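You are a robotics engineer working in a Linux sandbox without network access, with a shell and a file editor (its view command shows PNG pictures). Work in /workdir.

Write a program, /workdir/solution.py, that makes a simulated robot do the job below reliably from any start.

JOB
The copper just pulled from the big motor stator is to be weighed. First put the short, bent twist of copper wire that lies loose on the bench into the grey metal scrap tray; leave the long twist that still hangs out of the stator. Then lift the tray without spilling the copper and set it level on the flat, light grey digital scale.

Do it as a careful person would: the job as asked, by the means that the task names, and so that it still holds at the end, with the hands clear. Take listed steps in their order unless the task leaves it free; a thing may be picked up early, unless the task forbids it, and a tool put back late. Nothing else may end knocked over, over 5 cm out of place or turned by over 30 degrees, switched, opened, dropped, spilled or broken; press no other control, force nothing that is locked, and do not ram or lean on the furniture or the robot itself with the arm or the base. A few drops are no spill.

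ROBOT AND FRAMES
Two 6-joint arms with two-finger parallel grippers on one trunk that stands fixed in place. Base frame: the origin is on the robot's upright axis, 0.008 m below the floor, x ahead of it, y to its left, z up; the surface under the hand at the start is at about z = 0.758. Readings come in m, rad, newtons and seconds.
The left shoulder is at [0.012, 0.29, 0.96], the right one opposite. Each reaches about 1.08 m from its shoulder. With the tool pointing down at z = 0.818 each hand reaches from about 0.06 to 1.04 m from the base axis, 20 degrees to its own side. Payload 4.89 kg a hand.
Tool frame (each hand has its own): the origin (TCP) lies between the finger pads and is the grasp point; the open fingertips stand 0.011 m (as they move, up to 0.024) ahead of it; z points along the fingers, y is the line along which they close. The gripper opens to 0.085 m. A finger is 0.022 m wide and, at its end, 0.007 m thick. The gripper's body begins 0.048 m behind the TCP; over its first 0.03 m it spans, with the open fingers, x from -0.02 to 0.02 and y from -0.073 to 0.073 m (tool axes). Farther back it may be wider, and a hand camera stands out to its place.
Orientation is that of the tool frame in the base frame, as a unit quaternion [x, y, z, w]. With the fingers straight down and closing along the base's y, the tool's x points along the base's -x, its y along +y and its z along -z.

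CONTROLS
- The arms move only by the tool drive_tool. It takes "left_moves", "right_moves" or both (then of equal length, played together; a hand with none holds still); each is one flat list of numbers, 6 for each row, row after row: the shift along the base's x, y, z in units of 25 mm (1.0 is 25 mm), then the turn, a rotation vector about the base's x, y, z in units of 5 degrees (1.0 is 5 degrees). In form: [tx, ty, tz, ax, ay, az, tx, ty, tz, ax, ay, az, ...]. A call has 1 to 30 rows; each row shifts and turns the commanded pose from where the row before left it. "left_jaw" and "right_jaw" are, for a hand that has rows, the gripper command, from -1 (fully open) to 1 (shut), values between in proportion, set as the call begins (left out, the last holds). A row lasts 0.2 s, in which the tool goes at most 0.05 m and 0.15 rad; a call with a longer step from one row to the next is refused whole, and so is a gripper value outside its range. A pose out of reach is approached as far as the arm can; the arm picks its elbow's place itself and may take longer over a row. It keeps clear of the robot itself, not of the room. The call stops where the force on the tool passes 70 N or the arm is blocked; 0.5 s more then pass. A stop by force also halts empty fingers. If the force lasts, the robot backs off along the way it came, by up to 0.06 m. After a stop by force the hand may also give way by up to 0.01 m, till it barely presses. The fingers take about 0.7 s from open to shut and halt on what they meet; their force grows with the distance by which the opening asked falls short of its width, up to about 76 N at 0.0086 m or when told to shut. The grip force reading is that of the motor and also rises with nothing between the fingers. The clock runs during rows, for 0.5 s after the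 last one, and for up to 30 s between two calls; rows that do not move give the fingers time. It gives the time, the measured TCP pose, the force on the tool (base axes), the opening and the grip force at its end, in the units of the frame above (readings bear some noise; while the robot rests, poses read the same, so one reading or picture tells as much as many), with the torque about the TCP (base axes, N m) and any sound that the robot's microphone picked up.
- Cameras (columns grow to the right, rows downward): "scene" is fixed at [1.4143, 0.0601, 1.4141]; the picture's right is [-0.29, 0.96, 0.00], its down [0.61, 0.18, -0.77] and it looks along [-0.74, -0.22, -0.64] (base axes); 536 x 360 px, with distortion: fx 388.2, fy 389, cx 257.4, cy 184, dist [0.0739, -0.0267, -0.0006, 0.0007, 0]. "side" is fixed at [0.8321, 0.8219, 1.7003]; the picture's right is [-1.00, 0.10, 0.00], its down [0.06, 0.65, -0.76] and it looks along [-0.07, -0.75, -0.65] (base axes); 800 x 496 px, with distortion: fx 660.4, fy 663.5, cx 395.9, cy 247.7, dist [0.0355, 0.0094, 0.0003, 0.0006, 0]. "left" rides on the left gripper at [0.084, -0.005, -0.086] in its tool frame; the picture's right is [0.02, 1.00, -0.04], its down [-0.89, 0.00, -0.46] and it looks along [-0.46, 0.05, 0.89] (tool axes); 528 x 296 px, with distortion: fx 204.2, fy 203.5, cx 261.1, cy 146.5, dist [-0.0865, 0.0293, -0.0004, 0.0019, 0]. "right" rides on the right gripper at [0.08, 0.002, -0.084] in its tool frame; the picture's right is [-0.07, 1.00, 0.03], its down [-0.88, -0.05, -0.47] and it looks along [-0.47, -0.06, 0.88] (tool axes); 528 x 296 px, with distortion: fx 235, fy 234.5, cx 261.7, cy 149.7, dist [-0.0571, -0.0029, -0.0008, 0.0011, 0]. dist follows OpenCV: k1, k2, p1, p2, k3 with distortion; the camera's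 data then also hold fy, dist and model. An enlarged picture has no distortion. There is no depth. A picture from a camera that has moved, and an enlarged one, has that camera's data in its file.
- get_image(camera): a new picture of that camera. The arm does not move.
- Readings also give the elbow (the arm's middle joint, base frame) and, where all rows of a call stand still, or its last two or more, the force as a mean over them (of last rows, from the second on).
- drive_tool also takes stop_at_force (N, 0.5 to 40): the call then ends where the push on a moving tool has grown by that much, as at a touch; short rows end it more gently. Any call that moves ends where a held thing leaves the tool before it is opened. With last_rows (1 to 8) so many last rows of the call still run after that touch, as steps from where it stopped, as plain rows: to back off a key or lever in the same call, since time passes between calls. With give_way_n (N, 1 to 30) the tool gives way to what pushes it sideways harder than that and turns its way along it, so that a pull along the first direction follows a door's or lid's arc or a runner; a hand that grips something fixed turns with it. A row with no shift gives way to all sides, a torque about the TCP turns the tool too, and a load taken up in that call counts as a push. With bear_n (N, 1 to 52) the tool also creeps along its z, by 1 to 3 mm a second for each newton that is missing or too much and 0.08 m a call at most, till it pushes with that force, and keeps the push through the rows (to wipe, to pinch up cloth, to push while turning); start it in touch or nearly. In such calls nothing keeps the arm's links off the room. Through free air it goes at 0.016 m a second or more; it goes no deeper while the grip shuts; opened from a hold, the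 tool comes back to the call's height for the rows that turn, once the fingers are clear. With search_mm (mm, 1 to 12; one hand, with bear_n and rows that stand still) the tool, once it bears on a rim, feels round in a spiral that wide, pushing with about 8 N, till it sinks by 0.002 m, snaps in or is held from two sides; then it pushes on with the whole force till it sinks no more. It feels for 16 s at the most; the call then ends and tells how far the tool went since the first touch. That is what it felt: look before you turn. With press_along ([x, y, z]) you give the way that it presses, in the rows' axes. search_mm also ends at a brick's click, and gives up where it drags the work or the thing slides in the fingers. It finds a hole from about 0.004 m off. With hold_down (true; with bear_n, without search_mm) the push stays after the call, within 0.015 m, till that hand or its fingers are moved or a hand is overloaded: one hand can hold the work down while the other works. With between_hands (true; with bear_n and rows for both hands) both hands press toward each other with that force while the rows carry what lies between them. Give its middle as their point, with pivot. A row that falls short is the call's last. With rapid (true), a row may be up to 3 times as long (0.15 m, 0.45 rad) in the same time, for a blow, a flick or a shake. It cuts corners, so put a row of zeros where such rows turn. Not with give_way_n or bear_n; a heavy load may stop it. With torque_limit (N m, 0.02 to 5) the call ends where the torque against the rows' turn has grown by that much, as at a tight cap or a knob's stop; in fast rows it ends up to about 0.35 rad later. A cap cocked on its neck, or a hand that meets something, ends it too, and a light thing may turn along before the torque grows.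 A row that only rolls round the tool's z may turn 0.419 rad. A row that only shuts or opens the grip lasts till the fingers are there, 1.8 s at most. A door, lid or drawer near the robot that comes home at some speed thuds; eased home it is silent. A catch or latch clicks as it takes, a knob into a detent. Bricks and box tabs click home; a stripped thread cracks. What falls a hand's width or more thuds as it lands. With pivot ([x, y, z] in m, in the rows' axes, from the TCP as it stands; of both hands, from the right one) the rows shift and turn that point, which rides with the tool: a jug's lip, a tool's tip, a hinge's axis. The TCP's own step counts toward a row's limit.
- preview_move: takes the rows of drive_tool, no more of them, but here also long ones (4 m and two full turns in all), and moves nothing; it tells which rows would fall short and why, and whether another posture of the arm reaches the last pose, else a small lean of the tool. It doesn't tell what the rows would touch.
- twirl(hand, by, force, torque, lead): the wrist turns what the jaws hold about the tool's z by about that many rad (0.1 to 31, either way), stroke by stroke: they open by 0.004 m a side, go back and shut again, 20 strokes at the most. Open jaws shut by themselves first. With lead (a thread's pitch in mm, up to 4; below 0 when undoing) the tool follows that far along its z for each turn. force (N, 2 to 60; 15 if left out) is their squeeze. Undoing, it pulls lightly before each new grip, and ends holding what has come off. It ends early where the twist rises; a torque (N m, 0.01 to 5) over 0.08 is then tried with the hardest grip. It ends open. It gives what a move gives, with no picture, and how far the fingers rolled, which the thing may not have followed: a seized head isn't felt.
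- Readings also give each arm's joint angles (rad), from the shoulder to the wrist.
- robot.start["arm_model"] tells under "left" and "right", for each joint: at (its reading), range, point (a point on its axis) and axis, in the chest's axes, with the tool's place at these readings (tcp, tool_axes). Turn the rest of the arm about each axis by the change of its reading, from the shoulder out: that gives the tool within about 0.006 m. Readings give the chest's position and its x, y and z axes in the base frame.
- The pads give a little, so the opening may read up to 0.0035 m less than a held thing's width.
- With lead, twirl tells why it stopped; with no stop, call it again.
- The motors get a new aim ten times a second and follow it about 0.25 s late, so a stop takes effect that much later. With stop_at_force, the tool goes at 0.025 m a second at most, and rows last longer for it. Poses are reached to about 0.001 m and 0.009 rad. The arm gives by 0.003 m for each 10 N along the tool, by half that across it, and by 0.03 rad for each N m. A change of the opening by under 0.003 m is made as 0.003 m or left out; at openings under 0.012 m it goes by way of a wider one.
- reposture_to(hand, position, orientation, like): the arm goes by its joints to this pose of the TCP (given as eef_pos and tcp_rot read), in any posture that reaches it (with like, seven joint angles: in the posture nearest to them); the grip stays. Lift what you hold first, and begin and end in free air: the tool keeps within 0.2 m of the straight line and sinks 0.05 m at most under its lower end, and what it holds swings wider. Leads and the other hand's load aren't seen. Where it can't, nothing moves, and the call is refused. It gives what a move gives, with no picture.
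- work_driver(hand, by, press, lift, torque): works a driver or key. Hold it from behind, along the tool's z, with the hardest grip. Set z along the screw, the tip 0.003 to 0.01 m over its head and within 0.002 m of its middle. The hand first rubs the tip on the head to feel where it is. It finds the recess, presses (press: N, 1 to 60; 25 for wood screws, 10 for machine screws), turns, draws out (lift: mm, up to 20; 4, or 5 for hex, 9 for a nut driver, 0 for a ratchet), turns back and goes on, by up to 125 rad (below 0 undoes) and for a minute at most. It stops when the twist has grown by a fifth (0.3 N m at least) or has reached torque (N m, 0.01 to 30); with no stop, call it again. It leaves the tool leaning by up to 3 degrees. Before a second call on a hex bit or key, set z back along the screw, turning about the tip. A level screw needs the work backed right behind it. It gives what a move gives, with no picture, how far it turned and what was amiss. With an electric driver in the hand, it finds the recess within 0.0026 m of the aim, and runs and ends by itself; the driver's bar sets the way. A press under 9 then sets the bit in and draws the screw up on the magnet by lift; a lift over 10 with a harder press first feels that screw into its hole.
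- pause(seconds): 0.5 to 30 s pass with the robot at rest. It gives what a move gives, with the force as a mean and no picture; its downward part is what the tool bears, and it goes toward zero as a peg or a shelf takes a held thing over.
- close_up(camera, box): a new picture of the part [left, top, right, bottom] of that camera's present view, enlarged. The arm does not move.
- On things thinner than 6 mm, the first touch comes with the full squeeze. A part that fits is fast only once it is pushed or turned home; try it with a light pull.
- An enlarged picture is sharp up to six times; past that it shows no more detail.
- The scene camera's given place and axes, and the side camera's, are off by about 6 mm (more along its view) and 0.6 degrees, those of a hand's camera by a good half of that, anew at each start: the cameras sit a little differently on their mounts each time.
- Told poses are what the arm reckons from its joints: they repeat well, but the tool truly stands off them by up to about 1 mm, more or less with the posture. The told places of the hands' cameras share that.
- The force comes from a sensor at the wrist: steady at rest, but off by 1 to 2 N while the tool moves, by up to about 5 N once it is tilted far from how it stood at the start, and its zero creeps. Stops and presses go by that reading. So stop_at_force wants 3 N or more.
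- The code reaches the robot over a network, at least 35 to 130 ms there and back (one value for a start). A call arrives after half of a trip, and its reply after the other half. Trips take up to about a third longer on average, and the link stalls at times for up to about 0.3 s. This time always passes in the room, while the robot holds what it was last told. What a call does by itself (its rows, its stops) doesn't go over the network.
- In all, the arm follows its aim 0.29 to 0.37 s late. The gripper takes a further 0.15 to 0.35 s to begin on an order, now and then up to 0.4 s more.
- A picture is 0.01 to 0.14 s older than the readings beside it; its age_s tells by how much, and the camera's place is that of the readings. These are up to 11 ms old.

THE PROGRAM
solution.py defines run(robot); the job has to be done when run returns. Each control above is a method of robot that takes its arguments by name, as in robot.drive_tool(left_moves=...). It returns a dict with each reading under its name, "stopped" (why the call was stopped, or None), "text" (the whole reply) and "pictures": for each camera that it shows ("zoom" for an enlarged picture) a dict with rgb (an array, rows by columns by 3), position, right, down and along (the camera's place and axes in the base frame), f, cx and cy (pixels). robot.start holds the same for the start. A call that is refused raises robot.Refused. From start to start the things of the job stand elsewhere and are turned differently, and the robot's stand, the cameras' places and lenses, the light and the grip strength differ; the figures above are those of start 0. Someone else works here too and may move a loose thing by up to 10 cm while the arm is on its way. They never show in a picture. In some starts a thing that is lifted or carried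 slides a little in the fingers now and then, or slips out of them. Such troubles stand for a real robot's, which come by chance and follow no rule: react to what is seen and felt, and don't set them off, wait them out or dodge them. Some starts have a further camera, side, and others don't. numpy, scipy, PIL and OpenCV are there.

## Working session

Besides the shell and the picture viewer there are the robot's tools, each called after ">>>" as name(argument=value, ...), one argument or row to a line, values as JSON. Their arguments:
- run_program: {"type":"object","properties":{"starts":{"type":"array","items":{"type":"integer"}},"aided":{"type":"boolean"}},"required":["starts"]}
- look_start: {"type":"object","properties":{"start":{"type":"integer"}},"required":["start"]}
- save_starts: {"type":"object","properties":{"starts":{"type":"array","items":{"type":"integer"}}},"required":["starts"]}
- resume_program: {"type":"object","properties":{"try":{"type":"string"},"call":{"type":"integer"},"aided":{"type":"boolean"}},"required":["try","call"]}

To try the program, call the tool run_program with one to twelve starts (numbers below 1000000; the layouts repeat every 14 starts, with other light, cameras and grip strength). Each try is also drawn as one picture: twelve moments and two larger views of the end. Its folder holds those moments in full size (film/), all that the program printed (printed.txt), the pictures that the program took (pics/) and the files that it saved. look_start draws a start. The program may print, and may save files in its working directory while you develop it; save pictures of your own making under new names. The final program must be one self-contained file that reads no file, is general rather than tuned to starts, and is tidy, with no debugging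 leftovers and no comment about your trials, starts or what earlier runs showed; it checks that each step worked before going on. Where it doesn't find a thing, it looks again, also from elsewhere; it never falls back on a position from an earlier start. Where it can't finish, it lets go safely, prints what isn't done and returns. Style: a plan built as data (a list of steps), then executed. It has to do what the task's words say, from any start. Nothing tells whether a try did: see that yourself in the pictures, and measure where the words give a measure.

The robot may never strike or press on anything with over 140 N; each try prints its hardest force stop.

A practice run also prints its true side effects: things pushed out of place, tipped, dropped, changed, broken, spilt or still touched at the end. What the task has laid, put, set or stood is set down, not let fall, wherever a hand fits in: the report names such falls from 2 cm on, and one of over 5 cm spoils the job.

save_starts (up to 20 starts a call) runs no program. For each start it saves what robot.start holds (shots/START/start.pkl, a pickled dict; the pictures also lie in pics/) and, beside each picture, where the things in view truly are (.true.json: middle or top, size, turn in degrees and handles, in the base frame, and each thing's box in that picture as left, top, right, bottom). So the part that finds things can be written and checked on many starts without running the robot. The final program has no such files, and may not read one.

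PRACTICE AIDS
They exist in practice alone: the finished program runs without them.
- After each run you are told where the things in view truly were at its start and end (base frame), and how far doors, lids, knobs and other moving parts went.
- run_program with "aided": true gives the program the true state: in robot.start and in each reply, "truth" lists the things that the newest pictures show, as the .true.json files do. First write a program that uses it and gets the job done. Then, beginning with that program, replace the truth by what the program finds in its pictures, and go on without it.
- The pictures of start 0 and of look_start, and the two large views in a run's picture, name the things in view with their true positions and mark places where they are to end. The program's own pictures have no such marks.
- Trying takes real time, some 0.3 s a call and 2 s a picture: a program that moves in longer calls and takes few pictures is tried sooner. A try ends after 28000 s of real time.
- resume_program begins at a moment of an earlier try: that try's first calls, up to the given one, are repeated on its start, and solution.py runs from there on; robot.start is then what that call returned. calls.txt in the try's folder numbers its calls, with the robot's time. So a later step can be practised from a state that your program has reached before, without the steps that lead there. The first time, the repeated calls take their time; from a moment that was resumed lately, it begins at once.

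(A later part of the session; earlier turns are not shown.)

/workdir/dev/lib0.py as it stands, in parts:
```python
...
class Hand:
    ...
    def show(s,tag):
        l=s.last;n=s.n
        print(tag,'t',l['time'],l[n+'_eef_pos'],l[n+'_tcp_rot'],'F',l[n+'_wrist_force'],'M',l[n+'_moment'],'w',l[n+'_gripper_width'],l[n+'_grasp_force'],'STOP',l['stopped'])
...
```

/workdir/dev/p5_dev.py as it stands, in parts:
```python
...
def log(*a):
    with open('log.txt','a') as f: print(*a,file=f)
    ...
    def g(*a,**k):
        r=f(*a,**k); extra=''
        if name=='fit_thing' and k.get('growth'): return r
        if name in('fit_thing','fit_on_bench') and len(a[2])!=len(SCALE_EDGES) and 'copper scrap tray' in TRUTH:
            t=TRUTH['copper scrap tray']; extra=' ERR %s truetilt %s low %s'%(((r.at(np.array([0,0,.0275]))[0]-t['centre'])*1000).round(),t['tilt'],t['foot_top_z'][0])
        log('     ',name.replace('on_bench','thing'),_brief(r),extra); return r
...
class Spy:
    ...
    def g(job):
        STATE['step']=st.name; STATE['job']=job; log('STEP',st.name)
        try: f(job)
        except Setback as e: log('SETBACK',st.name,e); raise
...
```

>>> run_program(
  starts=[115,116,117,121,122],
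  aided=true,
)

```text
start 115: the program ran to its end; ended at 704 s after 483 calls; force stops 0; side effects: none; picture: runs/019_start115/film.png
truly, at the start (base frame, m): pulled copper coil middle [0.444, -0.881, 0.76]; copper scrap tray top [0.69, -0.746, 0.753], turned -180.0 degrees; copper scrap tray middle [0.69, -0.746, 0.779], turned -180.0 degrees; scrap scale pan top [0.208, -0.718, 0.769], turned -104.0 degrees; scrap scale middle [0.19, -0.713, 0.76], turned -104.0 degrees
truly, at the end (base frame, m): pulled copper coil middle [0.306, -0.724, 0.781]; copper scrap tray top [0.276, -0.708, 0.771], turned 131.0 degrees; copper scrap tray middle [0.276, -0.708, 0.797], turned 131.0 degrees; scrap scale pan top [0.208, -0.717, 0.769], turned -105.0 degrees
truly, parts that move: press lever turns from 0 (shut) to 100 (open) degrees: -0 at the start, -0 to -0 on the way, -0 at the end; scrap scale tare button slides from 0 (shut) to 2 (open) mm: -0 at the start, -0 to -0 on the way, -0 at the end
FAULT {'twist': (2, 0.6), 'tray': 6}
bring it over the tray: the right hand did not get there (INJECTED: the held thing left the tool)
lift the tray level: the tray did not come off the bench
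lift the tray level: the scale has moved
carry it over the scale: the right hand did not get there (stopped in row 2 (right hand): the force on the tool changed by as much as was asked; the commanded pose now lies on the row's line, as far along as the tool got)
lift the tray level: the right hand did not get there (stopped in row 8 (right hand): the held thing left the tool; the commanded pose is now the measured one)
carry it over the scale: the right hand did not get there (INJECTED: the held thing left the tool)
carry it over the scale: the right hand did not get there (stopped in row 5 (right hand): the force on the tool changed by as much as was asked; the commanded pose now lies on the row's line, as far along as the tool got)
Done: the twist is in the tray, and the tray is level on the scale.

start 116: the program ran to its end; ended at 413 s after 285 calls; force stops 0; side effects: none; picture: runs/019_start116/film.png
truly, at the start (base frame, m): pulled copper coil middle [0.913, -0.199, 0.753]; copper scrap tray top [0.969, 0.076, 0.747], turned -130.0 degrees; copper scrap tray middle [0.969, 0.076, 0.772], turned -130.0 degrees; scrap scale pan top [0.648, -0.266, 0.763], turned -46.0 degrees; scrap scale middle [0.635, -0.279, 0.754], turned -46.0 degrees; scrap scale tare button middle [0.612, -0.378, 0.764], slid to -0.0 (shut 0.0, open 0.002); press lever middle [0.399, -0.516, 0.924], turned to -0.0 degrees (shut 0.0, open 100.0); flat screwdriver middle [0.664, -0.421, 0.757], turned 24.0 degrees; steel bar middle [0.811, -0.254, 0.75], turned -52.0 degrees; half drawn copper coil middle [0.89, -0.393, 0.78]; 21 mm shim ring middle [0.657, -0.526, 0.746], turned -163.0 degrees; rubber sealing ring middle [0.547, -0.529, 0.748], turned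 -130.0 degrees; bolt and nut middle [0.467, -0.518, 0.763], turned -6.0 degrees
truly, at the end (base frame, m): pulled copper coil middle [0.581, -0.203, 0.774]; copper scrap tray top [0.646, -0.236, 0.765], turned 165.0 degrees; copper scrap tray middle [0.646, -0.236, 0.79], turned 165.0 degrees; scrap scale pan top [0.649, -0.266, 0.763], turned -46.0 degrees; press lever middle [0.399, -0.516, 0.924], turned to -0.0 degrees (shut 0.0, open 100.0)
truly, parts that move: scrap scale tare button slides from 0 (shut) to 2 (open) mm: -0 at the start, -0 to -0 on the way, -0 at the end; press lever turns from 0 (shut) to 100 (open) degrees: -0 at the start, -0 to -0 on the way, -0 at the end
FAULT {'twist': (2, 0.45), 'tray': 5, 'no_side': 1}
bring it over the tray: the right hand did not get there (INJECTED: the held thing left the tool)
carry it over the scale: the left hand did not get there (stopped in row 5 (left hand): the force on the tool changed by as much as was asked; the commanded pose now lies on the row's line, as far along as the tool got)
lift the tray level: the tray did not come off the bench
carry it over the scale: the left hand did not get there (stopped in row 7 (left hand): the force on the tool changed by as much as was asked; the commanded pose now lies on the row's line, as far along as the tool got)
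Done: the twist is in the tray, and the tray is level on the scale.

start 117: the program ran to its end; ended at 274 s after 198 calls; force stops 0; side effects: none; picture: runs/019_start117/film.png
truly, at the start (base frame, m): pulled copper coil middle [0.896, -0.39, 0.757]; copper scrap tray top [1.004, -0.131, 0.751], turned -141.0 degrees; copper scrap tray middle [1.004, -0.131, 0.776], turned -141.0 degrees; scrap scale pan top [0.616, -0.393, 0.766], turned -54.0 degrees; press lever middle [0.331, -0.603, 0.927], turned to -0.0 degrees (shut 0.0, open 100.0); scrap scale tare button middle [0.564, -0.499, 0.768], slid to -0.0 (shut 0.0, open 0.002); scrap scale middle [0.601, -0.404, 0.757], turned -54.0 degrees; flat screwdriver middle [0.609, -0.561, 0.76], turned 13.0 degrees; press ram middle [0.245, -0.65, 0.85], slid to -0.0 (shut 0.0, open 0.038); bolt and nut middle [0.397, -0.617, 0.757], turned -167.0 degrees; bolt and nut middle [0.414, -0.652, 0.769], turned -12.0 degrees
truly, at the end (base frame, m): pulled copper coil middle [0.521, -0.343, 0.778]; copper scrap tray top [0.617, -0.363, 0.769], turned 165.0 degrees; copper scrap tray middle [0.617, -0.363, 0.794], turned 165.0 degrees; scrap scale pan top [0.616, -0.393, 0.766], turned -54.0 degrees; press lever middle [0.331, -0.603, 0.927], turned to -0.0 degrees (shut 0.0, open 100.0)
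truly, parts that move: press lever turns from 0 (shut) to 100 (open) degrees: -0 at the start, -0 to -0 on the way, -0 at the end; scrap scale tare button slides from 0 (shut) to 2 (open) mm: -0 at the start, -0 to -0 on the way, -0 at the end; press ram slides from 0 (shut) to 38 (open) mm: -0 at the start, -0 to -0 on the way, -0 at the end
FAULT {'twist': (2, 0.65), 'tray': 7, 'no_side': 1}
bring it over the tray: the right hand did not get there (INJECTED: the held thing left the tool)
carry it over the scale: the right hand did not get there (INJECTED: the held thing left the tool)
Done: the twist is in the tray, and the tray is level on the scale.

start 121: the program ran to its end; ended at 349 s after 263 calls; force stops 0; side effects: none; picture: runs/019_start121/film.png
truly, at the start (base frame, m): pulled copper coil middle [0.844, 0.47, 0.767]; copper scrap tray top [0.699, 0.71, 0.761], turned -87.0 degrees; copper scrap tray middle [0.699, 0.71, 0.786], turned -87.0 degrees; scrap scale pan top [0.675, 0.244, 0.776], turned 8.0 degrees; press lever middle [0.682, -0.111, 0.937], turned to -0.0 degrees (shut 0.0, open 100.0); press ram middle [0.669, -0.209, 0.86], slid to -0.0 (shut 0.0, open 0.038); scrap scale tare button middle [0.745, 0.149, 0.777], slid to -0.0 (shut 0.0, open 0.002); bolt and nut middle [0.733, -0.067, 0.766], turned -114.0 degrees; scrap scale middle [0.678, 0.226, 0.767], turned 8.0 degrees; flat screwdriver middle [0.812, 0.138, 0.77], turned 66.0 degrees; bolt and nut middle [0.771, -0.073, 0.766], turned -109.0 degrees; rubber sealing ring middle [0.799, -0.021, 0.761], turned -87.0 degrees; bolt and nut middle [0.806, -0.084, 0.766], turned -104.0 degrees; marker pen middle [0.805, -0.125, 0.766], turned -172.0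 degrees; 21 mm shim ring middle [0.868, 0.03, 0.76], turned 82.0 degrees; terminal block middle [0.857, -0.068, 0.772], turned -129.0 degrees
truly, at the end (base frame, m): pulled copper coil middle [0.643, 0.32, 0.788]; copper scrap tray top [0.652, 0.266, 0.779], turned -135.0 degrees; copper scrap tray middle [0.652, 0.266, 0.804], turned -135.0 degrees; scrap scale pan top [0.675, 0.244, 0.776], turned 8.0 degrees
truly, parts that move: press lever turns from 0 (shut) to 100 (open) degrees: -0 at the start, -0 to -0 on the way, -0 at the end; press ram slides from 0 (shut) to 38 (open) mm: -0 at the start, -0 to -0 on the way, -0 at the end; scrap scale tare button slides from 0 (shut) to 2 (open) mm: -0 at the start, -0 to -0 on the way, -0 at the end
FAULT {'twist': (2, 0.6), 'tray': 6}
bring it over the tray: the left hand did not get there (INJECTED: the held thing left the tool)
carry it over the scale: the left hand did not get there (INJECTED: the held thing left the tool)
carry it over the scale: the left hand did not get there (stopped in row 4 (left hand): the force on the tool changed by as much as was asked; the commanded pose now lies on the row's line, as far along as the tool got)
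Done: the twist is in the tray, and the tray is level on the scale.

start 122: the program ran to its end; ended at 292 s after 204 calls; force stops 0; side effects: none; picture: runs/019_start122/film.png
truly, at the start (base frame, m): pulled copper coil middle [0.388, 0.888, 0.752]; copper scrap tray top [0.123, 0.979, 0.746], turned -47.0 degrees; copper scrap tray middle [0.123, 0.979, 0.771], turned -47.0 degrees; scrap scale pan top [0.411, 0.62, 0.761], turned 30.0 degrees; scrap scale middle [0.42, 0.604, 0.752], turned 30.0 degrees; scrap scale tare button middle [0.51, 0.558, 0.762], slid to -0.0 (shut 0.0, open 0.002); steel bar middle [0.43, 0.781, 0.749], turned 31.0 degrees; flat screwdriver middle [0.577, 0.614, 0.755], turned 106.0 degrees; half drawn copper coil middle [0.578, 0.842, 0.779]; 21 mm shim ring middle [0.659, 0.581, 0.745], turned -57.0 degrees; press lever middle [0.637, 0.339, 0.922], turned to -0.0 degrees (shut 0.0, open 100.0); rubber sealing ring middle [0.669, 0.483, 0.746], turned -47.0 degrees; press ram middle [0.691, 0.256, 0.845], slid to -0.0 (shut 0.0, open 0.038); bolt and nut middle [0.648, 0.405, 0.751], turned -74.0 degrees; hex nut middle [0.747, 0.532, 0.747], turned -30.0 degrees; bolt and nut middle [0.681, 0.425, 0.751], turned -69.0 degrees
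truly, at the end (base frame, m): pulled copper coil middle [0.403, 0.65, 0.773]; copper scrap tray top [0.384, 0.631, 0.764], turned -115.0 degrees; copper scrap tray middle [0.384, 0.631, 0.789], turned -115.0 degrees; scrap scale pan top [0.411, 0.62, 0.761], turned 30.0 degrees; press lever middle [0.637, 0.339, 0.922], turned to -0.0 degrees (shut 0.0, open 100.0)
truly, parts that move: scrap scale tare button slides from 0 (shut) to 2 (open) mm: -0 at the start, -0 to -0 on the way, -0 at the end; press lever turns from 0 (shut) to 100 (open) degrees: -0 at the start, -0 to -0 on the way, -0 at the end; press ram slides from 0 (shut) to 38 (open) mm: -0 at the start, -0 to -0 on the way, -0 at the end
FAULT {'twist': (2, 0.5), 'tray': 8, 'no_side': 1}
bring it over the tray: the left hand did not get there (INJECTED: the held thing left the tool)
carry it over the scale: the left hand did not get there (INJECTED: the held thing left the tool)
Done: the twist is in the tray, and the tray is level on the scale.
```

```bash
cd /workdir; cat > dev/show.sh <<'E'
# show.sh run from-pattern nlines [skip]
sed -n "/$2/,\$p" /workdir/runs/$1/log.txt | grep -vE "edge_score|true_camera" | sed -E "s/'stop_at_force': /F/; s/'(left|right)_jaw': /J/; s/ +/ /g; s/stopped in row ([0-9]+) \((left|right) hand\): the (force|held).*/STOP\1 \3/; s/(left|right) //; s/, / /g; s/ g[01]\.[0-9]+//; s/truetilt/tt/" | tail -n +${4:-1} | head -$3
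E
sh dev/show.sh 019_start115 "STEP grip the tray" 110
```

```text
STEP grip the tray's wall
 82 t164 30 {} [0.6039 -0.6847 0.8977] lean4 w 0.0852 0.0 [-0.3 -0.4 -0.4] 
 83 t166 7 {} [0.6877 -0.6284 0.8579] lean1 w 0.0852 0.0 [-0.1 0.7 -0.2] 
 84 t168 3 {J0.15} [0.6875 -0.6286 0.8579] lean1 w 0.036 0.2 [0.0 0.5 -0.2] 
 fit_thing [ 0.6836 -0.7535 0.7517] y-0.1 t0.4 s0.72 ERR [-6. -7. 0.] tt 0 low 0.751
 88 t170 1 {} [0.6887 -0.629 0.8435] lean0 w 0.036 0.0 [-0.3 0.2 0.2] 
 89 t172 6 {F6.0} [0.6887 -0.6287 0.8131] lean0 w 0.036 0.0 [-0.1 0.1 0.6] 
 90 t174 3 {J0.53} [0.6887 -0.6287 0.8131] lean0 w 0.02 0.0 [0.2 -0.5 0.5] 
 91 t179 27 {F4.0} [0.689 -0.6289 0.7776] lean0 w 0.02 0.0 [-0.2 0.1 1.3] STOP21 force
 92 t180 1 {} [0.689 -0.6289 0.7786] lean0 w 0.02 0.1 [0.1 0.1 -0.1] 
 93 pause [0.0 -0.2 0.4] [0.03 -0.01 0.01] 0.02 0.0
 94 t183 3 {J1.0} [0.6877 -0.625 0.7782] lean0 w 0.0029 16.7 [-5.1 10.2 0.3] 
 95 pause [-4.2 9.7 0.7] [0.26 0.06 0.12] 0.0029 17.0
STEP lift the tray level
 96 t185 3 {} [0.6868 -0.6258 0.7803] lean0 w 0.0032 16.7 [-4.6 6.5 -6.2] 
 97 t186 2 {} [0.6863 -0.6255 0.7794] lean3 w 0.0048 18.8 [-3.9 5.5 -8.6] 
 98 t188 2 {} [0.6867 -0.6249 0.7795] lean8 w 0.0081 20.9 [-4.9 7.3 -8.4] 
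 99 t189 2 {} [0.6866 -0.6246 0.7796] lean13 w 0.0123 17.5 [-5.2 8.4 -9.0] 
 100 t190 2 {} [0.6866 -0.6247 0.7809] lean19 w 0.0172 17.4 [-2.4 5.9 -9.4] 
 101 t191 2 {} [0.6867 -0.6247 0.7808] lean23 w 0.0204 16.4 [-3.0 5.7 -9.3] 
 102 t192 2 {} [0.6874 -0.625 0.7824] lean28 w 0.0244 17.7 [-3.8 4.8 -10.5] 
 103 t193 2 {} [0.6875 -0.6255 0.7843] lean33 w 0.0283 19.5 [-1.6 3.6 -10.3] 
 104 t195 2 {} [0.6885 -0.6246 0.7855] lean37 w 0.0308 20.4 [-1.6 1.8 -12.1] 
 105 t196 2 {} [0.6889 -0.6242 0.7868] lean42 w 0.0312 21.5 [0.4 0.6 -11.7] 
 106 t197 3 {} [0.6876 -0.6206 0.7998] lean41 w 0.0208 18.1 [-1.0 4.5 -0.2] 
 fit_thing [ 0.6812 -0.7608 0.7591] y0.1 t2.4 s0.68 ERR [-7. -6. 2.] tt 3 low 0.751
 110 t201 8 {} [0.6901 -0.6193 0.8344] lean38 w 0.0116 21.3 [-0.7 0.5 -8.6] 
 fit_thing [ 0.6843 -0.7527 0.7667] y0.3 t3.6 s0.48 ERR [-5. -0. 1.] tt 4 low 0.751
 114 pause [-1.3 0.5 -8.2] [0.25 -0.03 -0.28] 0.0112 21.2
SETBACK lift the tray level the tray did not come off the bench
 115 pause [-1.4 0.6 -8.6] [0.19 -0.08 -0.26] 0.0112 20.8
 116 t207 21 {F10.0} [0.6901 -0.6158 0.8144] lean38 w 0.0092 20.9 [-3.2 7.1 -0.9] STOP10 force
 117 t210 3 {J0.31} [0.6901 -0.616 0.8147] lean38 w 0.0296 0.1 [0.0 0.8 -0.2] 
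 118 t212 9 {} [0.69 -0.6184 0.9104] lean39 w 0.0296 0.1 [0.2 0.8 -1.1] 
STEP find the tray
 120 t219 27 {} [0.7014 -0.8048 1.0976] lean18 w 0.0296 0.0 [0.4 -0.4 -0.5] 
 121 t221 3 {J-1.0} [0.7014 -0.8049 1.0976] lean18 w 0.0852 0.0 [0.5 -0.2 -0.3] 
 find_box [ 0.6803 -0.7567 0.761 ] y0.0 t0.0 s0.58 ; [ 0.6803 -0.8487 0.761 ] y0.0 t0.0 g1.000 s0.13 
 fit_thing [ 0.6824 -0.7607 0.7578] y-0.1 t3.1 s0.65 ERR [-7. -6. 0.] tt 3 low 0.751
 find_twist [ 0.7194 -0.7397 0.7608] y20.5 t0.0 g-1.000 s0.89 
STEP find the scale
 127 t230 30 {} [0.2557 -0.7325 1.272] lean19 w 0.0852 0.0 [0.8 -0.3 0.1] 
 128 t235 20 {} [0.1502 -0.7696 1.0646] lean21 w 0.0852 0.1 [0.4 0.0 0.9] 
 find_box [ 0.1883 -0.7068 0.751 ] y164.0 t0.0 s0.79 ; [ 0.2283 -0.7188 0.751 ] y164.0 t0.0 g1.000 s0.47 
 fit_thing [ 0.1926 -0.7026 0.751 ] y165.4 t0.0 s0.90 
 find_clutter n=158 
STEP grip the tray's wall
 131 t243 30 {} [0.6884 -0.6335 0.858] lean3 w 0.0852 0.0 [-0.1 -0.4 0.3] 
 132 t245 3 {J0.15} [0.6883 -0.6333 0.8582] lean2 w 0.0364 0.0 [-0.6 -0.8 -0.2] 
 fit_thing [ 0.6829 -0.7605 0.758 ] y-0.1 t3.1 s0.72 ERR [-6. -6. 0.] tt 3 low 0.751
 find_box [ 0.1866 -0.7126 0.751 ] y164.0 t0.0 s0.91 ; [ 0.2426 -0.7286 0.751 ] y164.0 t0.0 g1.000 s0.44 
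 136 t248 1 {} [0.6883 -0.6309 0.8428] lean3 w 0.0364 0.0 [-0.9 0.6 0.2] 
 137 t250 7 {F6.0} [0.6878 -0.633 0.8128] lean3 w 0.0364 0.0 [-0.1 -0.1 0.3] 
 138 t252 3 {J0.53} [0.6878 -0.6329 0.8129] lean3 w 0.0204 0.0 [-0.1 0.2 0.7] 
 139 t256 27 {F4.0} [0.6877 -0.6343 0.7779] lean3 w 0.0204 0.1 [0.1 0.2 0.7] STOP20 force
 140 t257 1 {} [0.6877 -0.6344 0.7789] lean3 w 0.0204 0.1 [0.4 -0.4 0.3] 
 141 pause [0.6 0.6 -0.1] [-0.08 0.06 0.0] 0.0204 0.0
 142 t260 3 {J1.0} [0.6867 -0.6301 0.7784] lean3 w 0.0032 17.3 [-2.7 10.8 0.0] 
 143 pause [-2.8 11.0 -0.2] [0.25 0.08 0.38] 0.0032 17.2
STEP lift the tray level
 144 t263 3 {} [0.6864 -0.6305 0.7815] lean2 w 0.0032 17.3 [-2.8 9.4 -2.7] 
 145 t264 2 {} [0.6859 -0.6303 0.7807] lean6 w 0.0052 18.8 [-4.9 7.7 -4.7] 
 146 t265 2 {} [0.6858 -0.63 0.781] lean11 w 0.0088 19.9 [-1.9 8.7 -5.8] 
 147 t266 2 {} [0.6858 -0.6298 0.7812] lean16 w 0.0127 17.7 [-4.4 9.2 -6.2] 
 148 t267 2 {} [0.6859 -0.6301 0.7818] lean21 w 0.0172 16.8 [-2.9 7.4 -6.5] 
 149 t269 2 {} [0.6858 -0.6302 0.7819] lean26 w 0.0208 17.2 [-3.3 6.1 -7.3] 
 150 t270 2 {} [0.6864 -0.6305 0.7824] lean31 w 0.0244 18.7 [-1.6 4.1 -8.3] 
 151 t271 2 {} [0.687 -0.6303 0.7843] lean36 w 0.0283 19.5 [-2.3 4.5 -8.0] 
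 152 t272 2 {} [0.6874 -0.6299 0.7848] lean40 w 0.0316 20.6 [0.0 3.7 -12.3] 
 153 t273 2 {} [0.6879 -0.6305 0.7862] lean45 w 0.032 21.1 [0.9 1.6 -12.1] 
 154 t275 3 {} [0.6873 -0.6301 0.7982] lean44 w 0.032 20.8 [0.5 1.7 -12.8] 
 fit_thing [ 0.681 -0.7652 0.7794] y-0.7 t4.5 s0.64 ERR [-5. -5. 1.] tt 6 low 0.764
 find_box [ 0.1826 -0.7126 0.751 ] y164.0 t0.0 s0.93 ; [ 0.0586 -0.4606 0.751 ] y176.0 t0.0 g1.000 s0.25 
SETBACK lift the tray level the scale has moved
 158 pause [0.1 1.6 -11.6] [1.45 -0.02 -0.04] 0.032 20.4
 159 t280 11 {F12.5} [0.6877 -0.6293 0.7825] lean45 w 0.032 21.2 [-0.4 1.4 -6.9] STOP9 force
 160 t282 3 {J-0.22} [0.6887 -0.6309 0.7855] lean45 w 0.0528 0.2 [-1.4 1.7 2.2] 
 161 t285 12 {} [0.688 -0.6306 0.9108] lean45 w 0.0524 0.1 [0.2 1.3 -1.0] 
STEP find the tray
 163 t288 12 {} [0.7318 -0.7194 1.0953] lean20 w 0.0524 0.1 [-0.1 0.2 0.2] 
 164 t290 3 {J-1.0} [0.7315 -0.7199 1.0956] lean20 w 0.0852 0.0 [-0.7 0.4 0.1] 
 find_box [ 0.6784 -0.7647 0.761 ] y0.0 t0.0 s0.67 ; [ 0.6424 -0.7647 0.761 ] y0.0 t0.0 g1.000 s0.41 
 fit_thing [ 0.68 -0.7658 0.7602] y-0.9 t3.4 s0.60 ERR [-7. -6. 1.] tt 4 low 0.751
 find_twist [ 0.716 -0.7588 0.7632] y19.0 t0.0 g-1.000 s0.87 
STEP find the scale
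 170 t298 26 {} [0.2523 -0.7258 1.0645] lean20 w 0.0852 0.0 [-0.5 -1.1 0.3] 
 find_box [ 0.1806 -0.7146 0.751 ] y164.0 t0.0 s0.78 ; [ 0.2206 -0.7226 0.751 ] y164.0 t0.0 g1.000 s0.46 
 fit_thing [ 0.1802 -0.7102 0.751 ] y165.3 t0.0 s0.90 
 find_clutter n=168 
STEP grip the tray's wall
 173 t306 24 {} [0.688 -0.6361 0.8583] lean3 w 0.0852 0.0 [0.6 0.8 0.1] 
 174 t308 3 {J0.15} [0.6878 -0.6363 0.8585] lean3 w 0.0364 0.0 [0.5 0.3 0.4] 
 fit_thing [ 0.6801 -0.7654 0.7597] y-1.0 t3.7 s0.73 ERR [-7. -6. 0.] tt 4 low 0.751
 178 t310 1 {} [0.6871 -0.6354 0.8442] lean3 w 0.0364 0.1 [-0.5 0.1 0.5] 
 179 t312 6 {F6.0} [0.6871 -0.6377 0.8146] lean3 w 0.0364 0.0 [0.4 -0.5 0.6] 
 180 t313 3 {J0.53} [0.6872 -0.6376 0.8147] lean3 w 0.0204 0.0 [0.3 -0.1 0.4] 
 181 t318 27 {F4.0} [0.6874 -0.6396 0.7781] lean3 w 0.0204 0.0 [-0.5 0.4 0.6] STOP21 force
 182 t319 1 {} [0.6872 -0.6397 0.7792] lean3 w 0.0204 0.1 [0.0 0.4 -0.1] 
 183 pause [0.0 0.1 -0.1] [-0.01 -0.01 0.01] 0.0204 0.1
 184 t322 3 {J1.0} [0.6871 -0.6379 0.7785] lean3 w 0.0029 16.7 [0.2 4.3 -0.3] 
 185 pause [0.4 4.0 -0.1] [0.18 0.05 0.08] 0.0029 16.6
STEP lift the tray level
 186 t324 2 {} [0.6871 -0.6381 0.7824] lean3 w 0.0032 17.0 [-1.0 2.4 -3.8] 
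 187 t326 2 {} [0.6874 -0.639 0.783] lean7 w 0.0056 20.5 [1.2 -0.4 -7.0] 
 188 t327 2 {} [0.6876 -0.6394 0.7829] lean12 w 0.0096 19.4 [0.5 -0.4 -7.4] 
 189 t328 2 {} [0.6876 -0.6385 0.7831] lean17 w 0.014 16.5 [-0.4 0.7 -7.9] 
 190 t329 2 {} [0.6874 -0.6387 0.7837] lean22 w 0.0179 16.1 [0.0 -0.5 -8.6] 
 191 t330 2 {} [0.6873 -0.6382 0.784] lean27 w 0.0216 16.8 [-0.2 0.0 -8.3] 
 192 t331 2 {} [0.687 -0.6378 0.7844] lean31 w 0.0252 17.3 [0.2 0.4 -9.0] 
 193 t332 2 {} [0.6877 -0.6371 0.7858] lean36 w 0.0289 19.3 [1.2 0.3 -8.3] 
```

```bash
cd /workdir; sh dev/show.sh 019_start115 "STEP grip the tray" 330 111 | awk '/^STEP/{s=$0} /^STEP (carry|set|see)|SETBACK/{print} s~/carry|set it/&&!/^S/{print} s~/lift|find the tray|see it/&&/fit_thing/{print}' | cut -c1-130
```

```text
STEP carry it over the scale
 205 t346 7 {F6} [0.6439 -0.5967 0.8206] lean38 w 0.0316 21.2 [0.4 1.5 -11.7] 
 206 pause [1.1 1.1 -11.5] [1.45 0.02 -0.11] 0.0316 21.7
 fit_thing [ 0.631 -0.7295 0.7896] y-3.8 t0.3 s0.64 ERR [-5. -6. 1.] tt 0 low 0.788
 210 t351 7 {F6} [0.5966 -0.5627 0.822] lean38 w 0.0316 20.4 [0.1 0.8 -11.5] 
 211 pause [0.5 1.2 -11.6] [1.44 -0.12 -0.05] 0.0316 20.8
 fit_thing [ 0.5784 -0.6951 0.7916] y-6.5 t0.2 s0.66 ERR [-6. -5. 1.] tt 0 low 0.789
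 215 t354 7 {F6} [0.5937 -0.562 0.8257] lean40 w 0.0 15.4 [0.4 0.9 1.2] STOP2 force
SETBACK carry it over the scale the hand did not get there (STOP2 force
 216 pause [-1.3 1.8 4.3] [-0.07 -0.11 0.02] 0.0 11.1
 217 t359 9 {} [0.5957 -0.5629 0.9078] lean38 w 0.0 15.5 [0.3 1.1 -0.6] 
 fit_thing [ 0.5737 -0.7067 0.7515] y172.8 t0.1 s0.59 ERR [-5. -4. -0.] tt 0 low 0.751
 fit_thing [ 0.5722 -0.7116 0.7494] y173.2 t1.6 s0.60 ERR [-4. -2. -2.] tt 0 low 0.751
SETBACK lift the tray level the hand did not get there (STOP8 held
 fit_thing [ 0.5709 -0.7199 0.7513] y172.4 t0.2 s0.61 ERR [-5. -4. -0.] tt 0 low 0.751
 fit_thing [ 0.5706 -0.7239 0.7672] y172.1 t0.7 s0.66 ERR [-4. -5. -2.] tt 2 low 0.766
 fit_thing [ 0.5684 -0.7214 0.7942] y172.0 t1.0 s0.66 ERR [-5. -5. 1.] tt 1 low 0.79
STEP carry it over the scale
 303 t481 7 {F6} [0.5603 -0.5576 0.8236] lean37 w 0.03 21.6 [0.2 0.9 -12.3] 
 304 pause [-0.1 1.0 -12.0] [1.42 -0.27 0.0] 0.03 20.6
 fit_thing [ 0.5344 -0.6885 0.7921] y170.3 t0.4 s0.68 ERR [-4. -5. 0.] tt 0 low 0.79
 find_box [ 0.185 -0.7124 0.751 ] y164.0 t0.0 s0.90 ; [ 0.225 -0.7244 0.751 ] y164.0 t0.0 g1.000 s0.52 
 308 t486 6 {F6} [0.5337 -0.5314 0.8234] lean37 w 0.03 20.1 [0.1 0.6 -11.6] 
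 309 t489 5 {J-0.3} [0.5336 -0.5315 0.8236] lean37 w 0.056 0.0 [0.6 0.7 0.3] 
 310 t492 4 {J1.0} [0.5337 -0.5305 0.8226] lean37 w 0.0044 18.4 [2.2 3.1 -0.1] 
SETBACK carry it over the scale the hand did not get there (INJECTED: the held thing left the tool)
 311 pause [1.9 3.2 -0.2] [0.09 0.08 0.21] 0.0044 18.5
 312 t494 17 {F4.0} [0.5338 -0.5304 0.8171] lean37 w 0.004 18.3 [0.6 1.5 1.2] STOP4 force
 313 t496 3 {J0.44} [0.5338 -0.5304 0.8171] lean37 w 0.0241 0.2 [0.8 0.5 0.3] 
 314 t499 9 {} [0.5332 -0.531 0.9112] lean37 w 0.0241 0.0 [0.1 1.0 -0.4] 
 fit_thing [ 0.5007 -0.6732 0.7555] y168.8 t4.1 s0.63 ERR [-4. -4. -0.] tt 4 low 0.744
 fit_thing [ 0.4992 -0.6755 0.7756] y167.8 t6.1 s0.71 ERR [-4. -4. -1.] tt 7 low 0.761
 fit_thing [ 0.4995 -0.6751 0.793 ] y168.7 t1.0 s0.72 ERR [-4. -5. 0.] tt 1 low 0.79
STEP carry it over the scale
 358 t558 4 {F6} [0.5109 -0.5216 0.8236] lean38 w 0.0316 20.9 [-0.2 0.9 -11.9] 
 359 pause [0.3 0.5 -11.1] [1.49 -0.45 -0.02] 0.0316 20.8
 fit_thing [ 0.4697 -0.6473 0.7906] y162.4 t0.0 s0.69 ERR [-3. -4. -1.] tt 0 low 0.79
 find_box [ 0.1848 -0.7127 0.751 ] y164.0 t0.0 s0.75 ; [ 0.2448 -0.7287 0.751 ] y164.0 t0.0 g1.000 s0.37 
 363 t563 4 {F6} [0.49 -0.4988 0.8238] lean38 w 0.0316 20.2 [0.4 1.1 -11.9] 
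 364 pause [0.2 1.3 -11.8] [1.29 -0.6 0.02] 0.0316 20.7
 fit_thing [ 0.4355 -0.619 0.7909] y156.0 t0.2 s0.71 ERR [-3. -4. -1.] tt 1 low 0.789
 find_box [ 0.1848 -0.7127 0.751 ] y164.0 t0.0 s0.74 ; [ 0.2448 -0.7287 0.751 ] y164.0 t0.0 g1.000 s0.31 
 368 t568 7 {F6} [0.474 -0.5272 0.8236] lean38 w 0.0316 20.3 [-0.1 1.1 -12.5] 
 369 pause [0.1 1.1 -12.1] [1.24 -0.73 0.02] 0.0316 20.8
 fit_thing [ 0.407 -0.6423 0.7894] y150.0 t1.5 s0.70 ERR [-4. -4. -2.] tt 0 low 0.79
 find_box [ 0.1848 -0.7127 0.751 ] y164.0 t0.0 s0.65 ; [ 0.2368 -0.7207 0.751 ] y168.0 t0.0 g1.000 s0.27 
 373 t573 7 {F6} [0.4575 -0.5545 0.8276] lean37 w 0.0316 20.5 [0.5 0.6 -12.0] 
 374 pause [0.6 0.6 -12.1] [1.19 -0.81 -0.02] 0.0316 20.4
 fit_thing [ 0.3788 -0.6608 0.7916] y144.1 t0.2 s0.73 ERR [-4. -4. -1.] tt 1 low 0.789
 find_box [ 0.1848 -0.7127 0.751 ] y164.0 t0.0 s0.54 ; [ 0.1488 -0.7287 0.751 ] y72.0 t0.0 g1.000 s0.32 
 378 t578 7 {F6} [0.4413 -0.5846 0.8268] lean37 w 0.0316 20.6 [-0.2 0.6 -11.8] 
 379 pause [-0.2 0.6 -11.7] [1.11 -1.06 0.03] 0.0316 20.9
 fit_thing [ 0.3512 -0.6821 0.7918] y138.0 t0.1 s0.74 ERR [-5. -3. -1.] tt 1 low 0.79
 find_box [ 0.1848 -0.7127 0.751 ] y164.0 t0.0 s0.43 ; [ 0.0568 -0.4767 0.751 ] y176.0 t0.0 g1.000 s0.21 
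 383 t583 5 {F6} [0.4296 -0.5973 0.8279] lean37 w 0.0056 20.2 [-2.7 1.8 3.7] STOP5 force
SETBACK carry it over the scale the hand did not get there (STOP5 force
 384 pause [-2.5 -0.9 0.5] [0.0 -0.03 0.01] 0.0056 19.8
 385 t585 22 {F4.0} [0.4299 -0.5967 0.8297] lean37 w 0.0056 19.1 [-2.0 -1.7 -0.6] STOP3 force
 386 t588 3 {J0.4} [0.4299 -0.5965 0.83] lean37 w 0.026 0.0 [-0.3 -0.4 0.1] 
 387 t591 8 {} [0.4302 -0.5973 0.9072] lean37 w 0.026 0.1 [-0.6 0.2 0.2] 
 fit_thing [ 0.317 -0.6868 0.7671] y134.3 t2.6 s0.52 ERR [-14. 8. -0.] tt 4 low 0.751
 fit_thing [ 0.3147 -0.6909 0.784 ] y133.9 t0.9 s0.51 ERR [-14. 10. -4.] tt 3 low 0.776
 fit_thing [ 0.3169 -0.6864 0.7922] y134.3 t0.6 s0.52 ERR [-14. 7. -2.] tt 3 low 0.783
STEP carry it over the scale
 431 t647 4 {F6} [0.2256 -0.7771 0.8269] lean37 w 0.03 20.6 [1.4 0.2 -11.7] 
 432 pause [2.1 0.2 -11.9] [-1.0 1.42 0.09] 0.03 21.2
 fit_thing [ 0.3099 -0.6875 0.7912] y133.5 t0.4 s0.52 ERR [-14. 8. -2.] tt 4 low 0.782
 436 t651 4 {F6} [0.2176 -0.7784 0.8269] lean37 w 0.03 20.6 [1.3 0.0 -11.2] 
 437 pause [1.6 0.3 -11.0] [-1.05 1.43 0.06] 0.03 20.3
 fit_thing [ 0.3031 -0.6894 0.7903] y132.7 t0.7 s0.52 ERR [-14. 9. -3.] tt 3 low 0.784
 find_box [ 0.0568 -0.4687 0.751 ] y172.0 t0.0 s0.22 ; [ 0.3048 -0.8207 0.751 ] y48.0 t0.0 g1.000 s0.16 
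 441 t655 4 {F6} [0.2125 -0.7908 0.8274] lean37 w 0.03 20.8 [1.2 0.6 -12.2] 
 442 pause [0.9 0.7 -12.1] [-1.02 1.3 -0.01] 0.03 20.9
 fit_thing [ 0.2992 -0.7026 0.7916] y132.0 t0.7 s0.52 ERR [-14. 8. -2.] tt 4 low 0.783
 find_box [ 0.0568 -0.4687 0.751 ] y172.0 t0.0 s0.21 ; [ 0.1488 -0.7287 0.751 ] y72.0 t0.0 g1.000 s0.16 
 446 t660 4 {F6} [0.206 -0.8025 0.8264] lean37 w 0.03 20.7 [1.0 0.8 -11.7] 
 447 pause [1.4 0.6 -11.4] [-1.03 1.41 0.03] 0.03 20.8
 fit_thing [ 0.2949 -0.716 0.7917] y131.0 t0.3 s0.54 ERR [-13. 9. -2.] tt 3 low 0.784
 find_box [ 0.0568 -0.4687 0.751 ] y172.0 t0.0 s0.21 ; [ 0.0048 -0.4647 0.751 ] y164.0 t0.0 g1.000 s0.16 
 451 t664 4 {F6} [0.2003 -0.8136 0.8267] lean37 w 0.03 20.9 [0.9 0.7 -12.3] 
 452 pause [0.8 0.7 -12.2] [-1.0 1.31 -0.01] 0.03 21.6
 fit_thing [ 0.2893 -0.7283 0.7905] y130.6 t0.3 s0.56 ERR [-14. 9. -2.] tt 3 low 0.783
 find_box [ 0.0568 -0.4727 0.751 ] y172.0 t0.0 s0.21 ; [ 0.0048 -0.4647 0.751 ] y164.0 t0.0 g1.000 s0.16 
 456 t668 4 {F6} [0.192 -0.8096 0.8261] lean37 w 0.03 21.0 [0.7 0.8 -12.1] 
 457 pause [1.7 0.8 -11.9] [-1.0 1.41 0.01] 0.03 20.4
 fit_thing [ 0.282 -0.7248 0.7909] y130.0 t0.1 s0.55 ERR [-13. 9. -2.] tt 3 low 0.783
 find_box [ 0.0568 -0.4727 0.751 ] y172.0 t0.0 s0.22 ; [ 0.0008 -0.4687 0.751 ] y160.0 t0.0 g1.000 s0.15 
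 461 t673 4 {F6} [0.1822 -0.7962 0.8262] lean37 w 0.03 20.9 [1.4 0.7 -12.1] 
 462 pause [1.4 0.9 -11.9] [-1.02 1.38 0.0] 0.03 20.8
 fit_thing [ 0.2715 -0.7103 0.7897] y129.9 t0.7 s0.55 ERR [-14. 10. -3.] tt 3 low 0.784
 find_box [ 0.0568 -0.4687 0.751 ] y172.0 t0.0 s0.24 ; [ 0.0008 -0.4687 0.751 ] y164.0 t0.0 g1.000 s0.15 
 466 t677 4 {F6} [0.1737 -0.7838 0.8271] lean37 w 0.03 20.7 [1.4 -0.6 -11.6] 
 467 pause [1.4 -0.4 -11.8] [-0.86 1.39 0.08] 0.03 20.9
 fit_thing [ 0.2619 -0.6971 0.7916] y129.9 t0.2 s0.56 ERR [-14. 11. -3.] tt 4 low 0.783
 find_box [ 0.0528 -0.4687 0.751 ] y172.0 t0.0 s0.23 ; [ 0.0008 -0.4687 0.751 ] y164.0 t0.0 g1.000 s0.17 
STEP set it down
 471 t680 1 {} [0.1737 -0.7848 0.8271] lean37 w 0.03 20.5 [0.9 0.3 -11.7] 
 472 t685 25 {F7.44} [0.1733 -0.7855 0.8059] lean37 w 0.03 20.9 [1.6 0.2 -8.7] STOP19 force
 473 t687 3 {J-0.18} [0.1739 -0.7839 0.8053] lean37 w 0.0497 0.0 [1.7 1.0 -0.1] 
 474 t690 10 {} [0.1735 -0.7845 0.9105] lean37 w 0.0497 0.2 [1.6 0.9 0.1] 
STEP see it level on the scale
 fit_thing [ 0.2698 -0.709 0.7723] y129.9 t1.0 s0.63 ERR [-6. -1. 3.] tt 0 low 0.769
```

```bash
cd /workdir; sh dev/show.sh 019_start116 "STEP lift the tray" 330 | awk '/^STEP/{s=$0} /^STEP (carry|set|see)|SETBACK/{print} s~/carry|set it/&&!/^S/&&!/pause/{print} s~/lift|find the tray|see it/&&/fit_thing|pause/{print}' | cut -c1-130 | head -52; echo; sh dev/show.sh 019_start121 "SETBACK carry" 330 | awk '/^STEP/{s=$0} /^STEP (carry|set|see)|SETBACK/{print} s~/carry|lift/&&!/^S/{print} s~/find the tray|see it/&&/fit_thing|pause/{print}' | cut -c1-130 | head -24
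```

```text
 fit_thing [0.9599 0.0799 0.762 ] y49.6 t0.2 s0.84 ERR [-4. 2. 2.] tt 0 low 0.76
 fit_thing [0.9655 0.0766 0.7871] y49.9 t0.8 s0.84 ERR [-4. 2. 2.] tt 1 low 0.783
 104 pause [0.0 -0.4 -12.2] [0.93 1.17 0.01] 0.0037 40.9
STEP carry it over the scale
 105 t171 7 {F6} [0.8195 0.1474 0.8113] lean2 w 0.0037 41.1 [0.2 0.0 -11.7] 
 fit_thing [0.9044 0.0605 0.785 ] y39.3 t0.5 s0.76 ERR [-4. 2. 2.] tt 1 low 0.781
 109 t176 7 {F6} [0.775 0.1461 0.812] lean2 w 0.0037 41.4 [0.3 0.4 -11.9] 
 fit_thing [0.8418 0.0437 0.7861] y28.6 t0.3 s0.83 ERR [-4. 2. 2.] tt 0 low 0.784
 113 t181 7 {F6} [0.7426 0.1065 0.8116] lean2 w 0.004 41.8 [0.4 0.4 -11.8] 
 fit_thing [0.8049 0.0014 0.7857] y26.3 t0.2 s0.83 ERR [-4. 2. 2.] tt 0 low 0.784
 117 t185 7 {F6} [0.7272 0.0869 0.8128] lean2 w 0.0081 0.5 [1.0 -1.3 1.1] STOP5 force
SETBACK carry it over the scale the hand did not get there (STOP5 force
 119 t187 7 {F4.0} [0.7275 0.0873 0.8118] lean2 w 0.0028 40.8 [1.5 -0.5 0.9] STOP3 force
 120 t190 5 {J-0.3} [0.7261 0.0876 0.8113] lean2 w 0.0552 0.1 [0.0 -0.3 -0.3] 
 121 t193 4 {J1.0} [0.7261 0.0874 0.8114] lean2 w 0.0028 40.5 [0.4 -1.3 0.3] 
 122 t195 3 {J0.46} [0.7261 0.0875 0.8114] lean2 w 0.0229 0.0 [0.1 -0.3 -0.2] 
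 123 t197 9 {} [0.7259 0.0875 0.9056] lean2 w 0.0229 0.0 [-0.2 0.0 -0.4] 
 fit_thing [ 0.7842 -0.0208 0.7563] y24.7 t3.0 s0.70 ERR [-5. 2. 2.] tt 3 low 0.745
 fit_thing [ 0.7828 -0.0175 0.7715] y24.9 t2.9 s0.86 ERR [-4. 3. 1.] tt 3 low 0.761
 fit_thing [ 0.7841 -0.0232 0.7568] y24.8 t2.9 s0.83 ERR [-4. 3. 2.] tt 3 low 0.745
 154 pause [1.5 -0.9 0.1] [0.17 0.21 0.15] 0.0028 40.9
SETBACK lift the tray level the tray did not come off the bench
 155 pause [1.5 -0.9 0.4] [0.16 0.22 0.16] 0.0028 40.7
 fit_thing [ 0.7827 -0.023 0.7561] y24.9 t3.1 s0.69 ERR [-4. 2. 2.] tt 3 low 0.745
 fit_thing [ 0.7815 -0.0202 0.7742] y24.8 t3.5 s0.83 ERR [-5. 2. 2.] tt 3 low 0.759
 fit_thing [ 0.7834 -0.023 0.7869] y24.9 t0.5 s0.86 ERR [-5. 2. 2.] tt 0 low 0.784
 189 pause [-0.2 0.1 -12.2] [1.27 0.67 0.01] 0.0037 40.8
STEP carry it over the scale
 190 t288 4 {F6} [0.6981 0.0735 0.8102] lean2 w 0.0037 41.1 [0.6 0.0 -11.7] 
 fit_thing [ 0.7482 -0.0389 0.7849] y18.3 t0.2 s0.83 ERR [-4. 2. 1.] tt 0 low 0.782
 194 t292 4 {F6} [0.6774 0.0638 0.8106] lean2 w 0.0037 40.9 [0.7 -0.1 -11.6] 
 fit_thing [ 0.713 -0.0536 0.7854] y11.3 t0.3 s0.84 ERR [-4. 2. 2.] tt 0 low 0.782
 198 t296 7 {F6} [0.6784 0.0333 0.8106] lean2 w 0.0037 41.3 [0.2 0.6 -11.4] 
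 fit_thing [ 0.7066 -0.0863 0.7855] y7.9 t0.1 s0.85 ERR [-4. 3. 2.] tt 0 low 0.783
 202 t301 7 {F6} [0.6788 0.003 0.8121] lean2 w 0.0071 0.1 [0.4 0.2 0.2] STOP7 force
SETBACK carry it over the scale the hand did not get there (STOP7 force
 204 t303 16 {F4.0} [0.6787 0.0031 0.8117] lean3 w 0.0031 40.4 [1.5 -1.4 0.8] STOP3 force
 205 t305 3 {J0.46} [0.678 0.0045 0.8106] lean2 w 0.0229 0.2 [0.1 -0.3 0.1] 
 206 t308 9 {} [0.6779 0.0045 0.9049] lean2 w 0.0229 0.1 [0.6 0.4 -0.6] 
 fit_thing [ 0.6993 -0.1215 0.7613] y4.4 t4.7 s0.72 ERR [-4. 2. 2.] tt 5 low 0.745
 fit_thing [ 0.6997 -0.1201 0.7761] y4.5 t4.6 s0.81 ERR [-4. 2. 3.] tt 4 low 0.76
 fit_thing [ 0.6986 -0.1217 0.7744] y4.3 t2.5 s0.80 ERR [-4. 3. 3.] tt 2 low 0.765
 241 pause [0.4 0.0 -11.6] [-1.47 0.05 0.01] 0.0056 42.7
STEP carry it over the scale
 242 t362 4 {F6} [0.6834 -0.264 0.8162] lean4 w 0.0056 42.4 [0.2 0.1 -11.2] 
 fit_thing [ 0.6919 -0.1357 0.7849] y1.3 t0.5 s0.81 ERR [-4. 2. 3.] tt 1 low 0.78
 find_box [ 0.6206 -0.2985 0.7457] y136.0 t0.0 s0.16 ; [ 0.7566 -0.0985 0.7457] y0.0 t0.0 g1.000 s0.09 
 246 t366 4 {F6} [0.6685 -0.2777 0.8165] lean5 w 0.0056 43.4 [0.3 0.5 -11.2] 
 fit_thing [ 0.6843 -0.1497 0.7864] y-1.9 t0.3 s0.80 ERR [-4. 2. 3.] tt 1 low 0.781
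 find_box [ 0.6126 -0.3025 0.7457] y140.0 t0.0 s0.11 ; [ 0.7566 -0.1145 0.7457] y176.0 t0.0 g1.000 s0.07 
 250 t370 4 {F6} [0.657 -0.291 0.8161] lean5 w 0.0056 43.0 [0.2 0.4 -11.4] 
 fit_thing [ 0.6775 -0.163 0.7857] y-4.0 t0.2 s0.79 ERR [-4. 3. 3.] tt 1 low 0.781

SETBACK carry it over the scale the hand did not get there (INJECTED: the held thing left the tool)
 fit_thing [0.6325 0.4247 0.7722] y70.9 t3.2 s0.67 ERR [0. 0. 2.] tt 3 low 0.758
 155 t234 3 {} [0.5152 0.4713 0.7987] lean3 w 0.0029 62.8 [-0.1 0.7 -6.4] 
 156 t235 2 {} [0.5148 0.4717 0.7984] lean4 w 0.0032 62.8 [0.3 -0.6 -11.5] 
 157 t236 3 {} [0.5148 0.4713 0.8111] lean4 w 0.0032 62.7 [-0.4 -0.4 -11.8] 
 fit_thing [0.6313 0.4243 0.7885] y70.7 t3.4 s0.75 ERR [ 0. -0. 2.] tt 4 low 0.773
 161 t240 3 {} [0.5165 0.4706 0.8252] lean2 w 0.0032 62.6 [-0.1 -0.4 -11.6] 
 fit_thing [0.6332 0.4249 0.8007] y70.7 t0.7 s0.75 ERR [ 1. -0. 2.] tt 1 low 0.796
 165 pause [0.0 -0.5 -11.6] [0.57 1.35 -0.01] 0.0032 62.5
STEP carry it over the scale
 166 t243 4 {F6} [0.5222 0.4583 0.8257] lean1 w 0.0032 62.3 [-0.4 -0.2 -11.4] 
 167 pause [-0.4 0.1 -11.3] [0.56 1.27 -0.01] 0.0032 62.8
 fit_thing [0.6355 0.4052 0.7996] y67.0 t0.3 s0.74 ERR [0. 0. 2.] tt 0 low 0.796
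 171 t247 4 {F6} [0.5279 0.448 0.8253] lean1 w 0.0032 62.8 [0.0 -0.2 -11.5] STOP4 force
SETBACK carry it over the scale the hand did not get there (STOP4 force
 172 pause [0.2 -0.4 -11.6] [0.73 1.3 0.02] 0.0032 62.8
 173 t251 16 {F13.1} [0.5275 0.4488 0.7999] lean4 w 0.0032 62.6 [0.0 -0.9 -9.4] STOP12 force
 174 t254 3 {J0.45} [0.5273 0.4492 0.8] lean4 w 0.0227 0.0 [-0.1 -0.2 0.5] 
 175 t257 11 {} [0.527 0.4488 0.9185] lean4 w 0.0227 0.0 [0.4 -0.7 0.3] 
 fit_thing [0.6358 0.384 0.7738] y61.7 t3.4 s0.69 ERR [-0. -0. 1.] tt 4 low 0.758
 200 t291 3 {} [0.5282 0.4484 0.7998] lean3 w 0.0029 62.4 [0.8 -0.8 -6.0] 
 201 t292 2 {} [0.5278 0.4488 0.7983] lean5 w 0.0032 62.3 [-0.2 -0.4 -11.3] 
 202 t294 3 {} [0.5277 0.4499 0.8121] lean4 w 0.0032 62.6 [0.1 -0.4 -11.0] 
 fit_thing [0.6347 0.3843 0.7899] y61.3 t2.8 s0.77 ERR [-0. -0. 2.] tt 3 low 0.776
```

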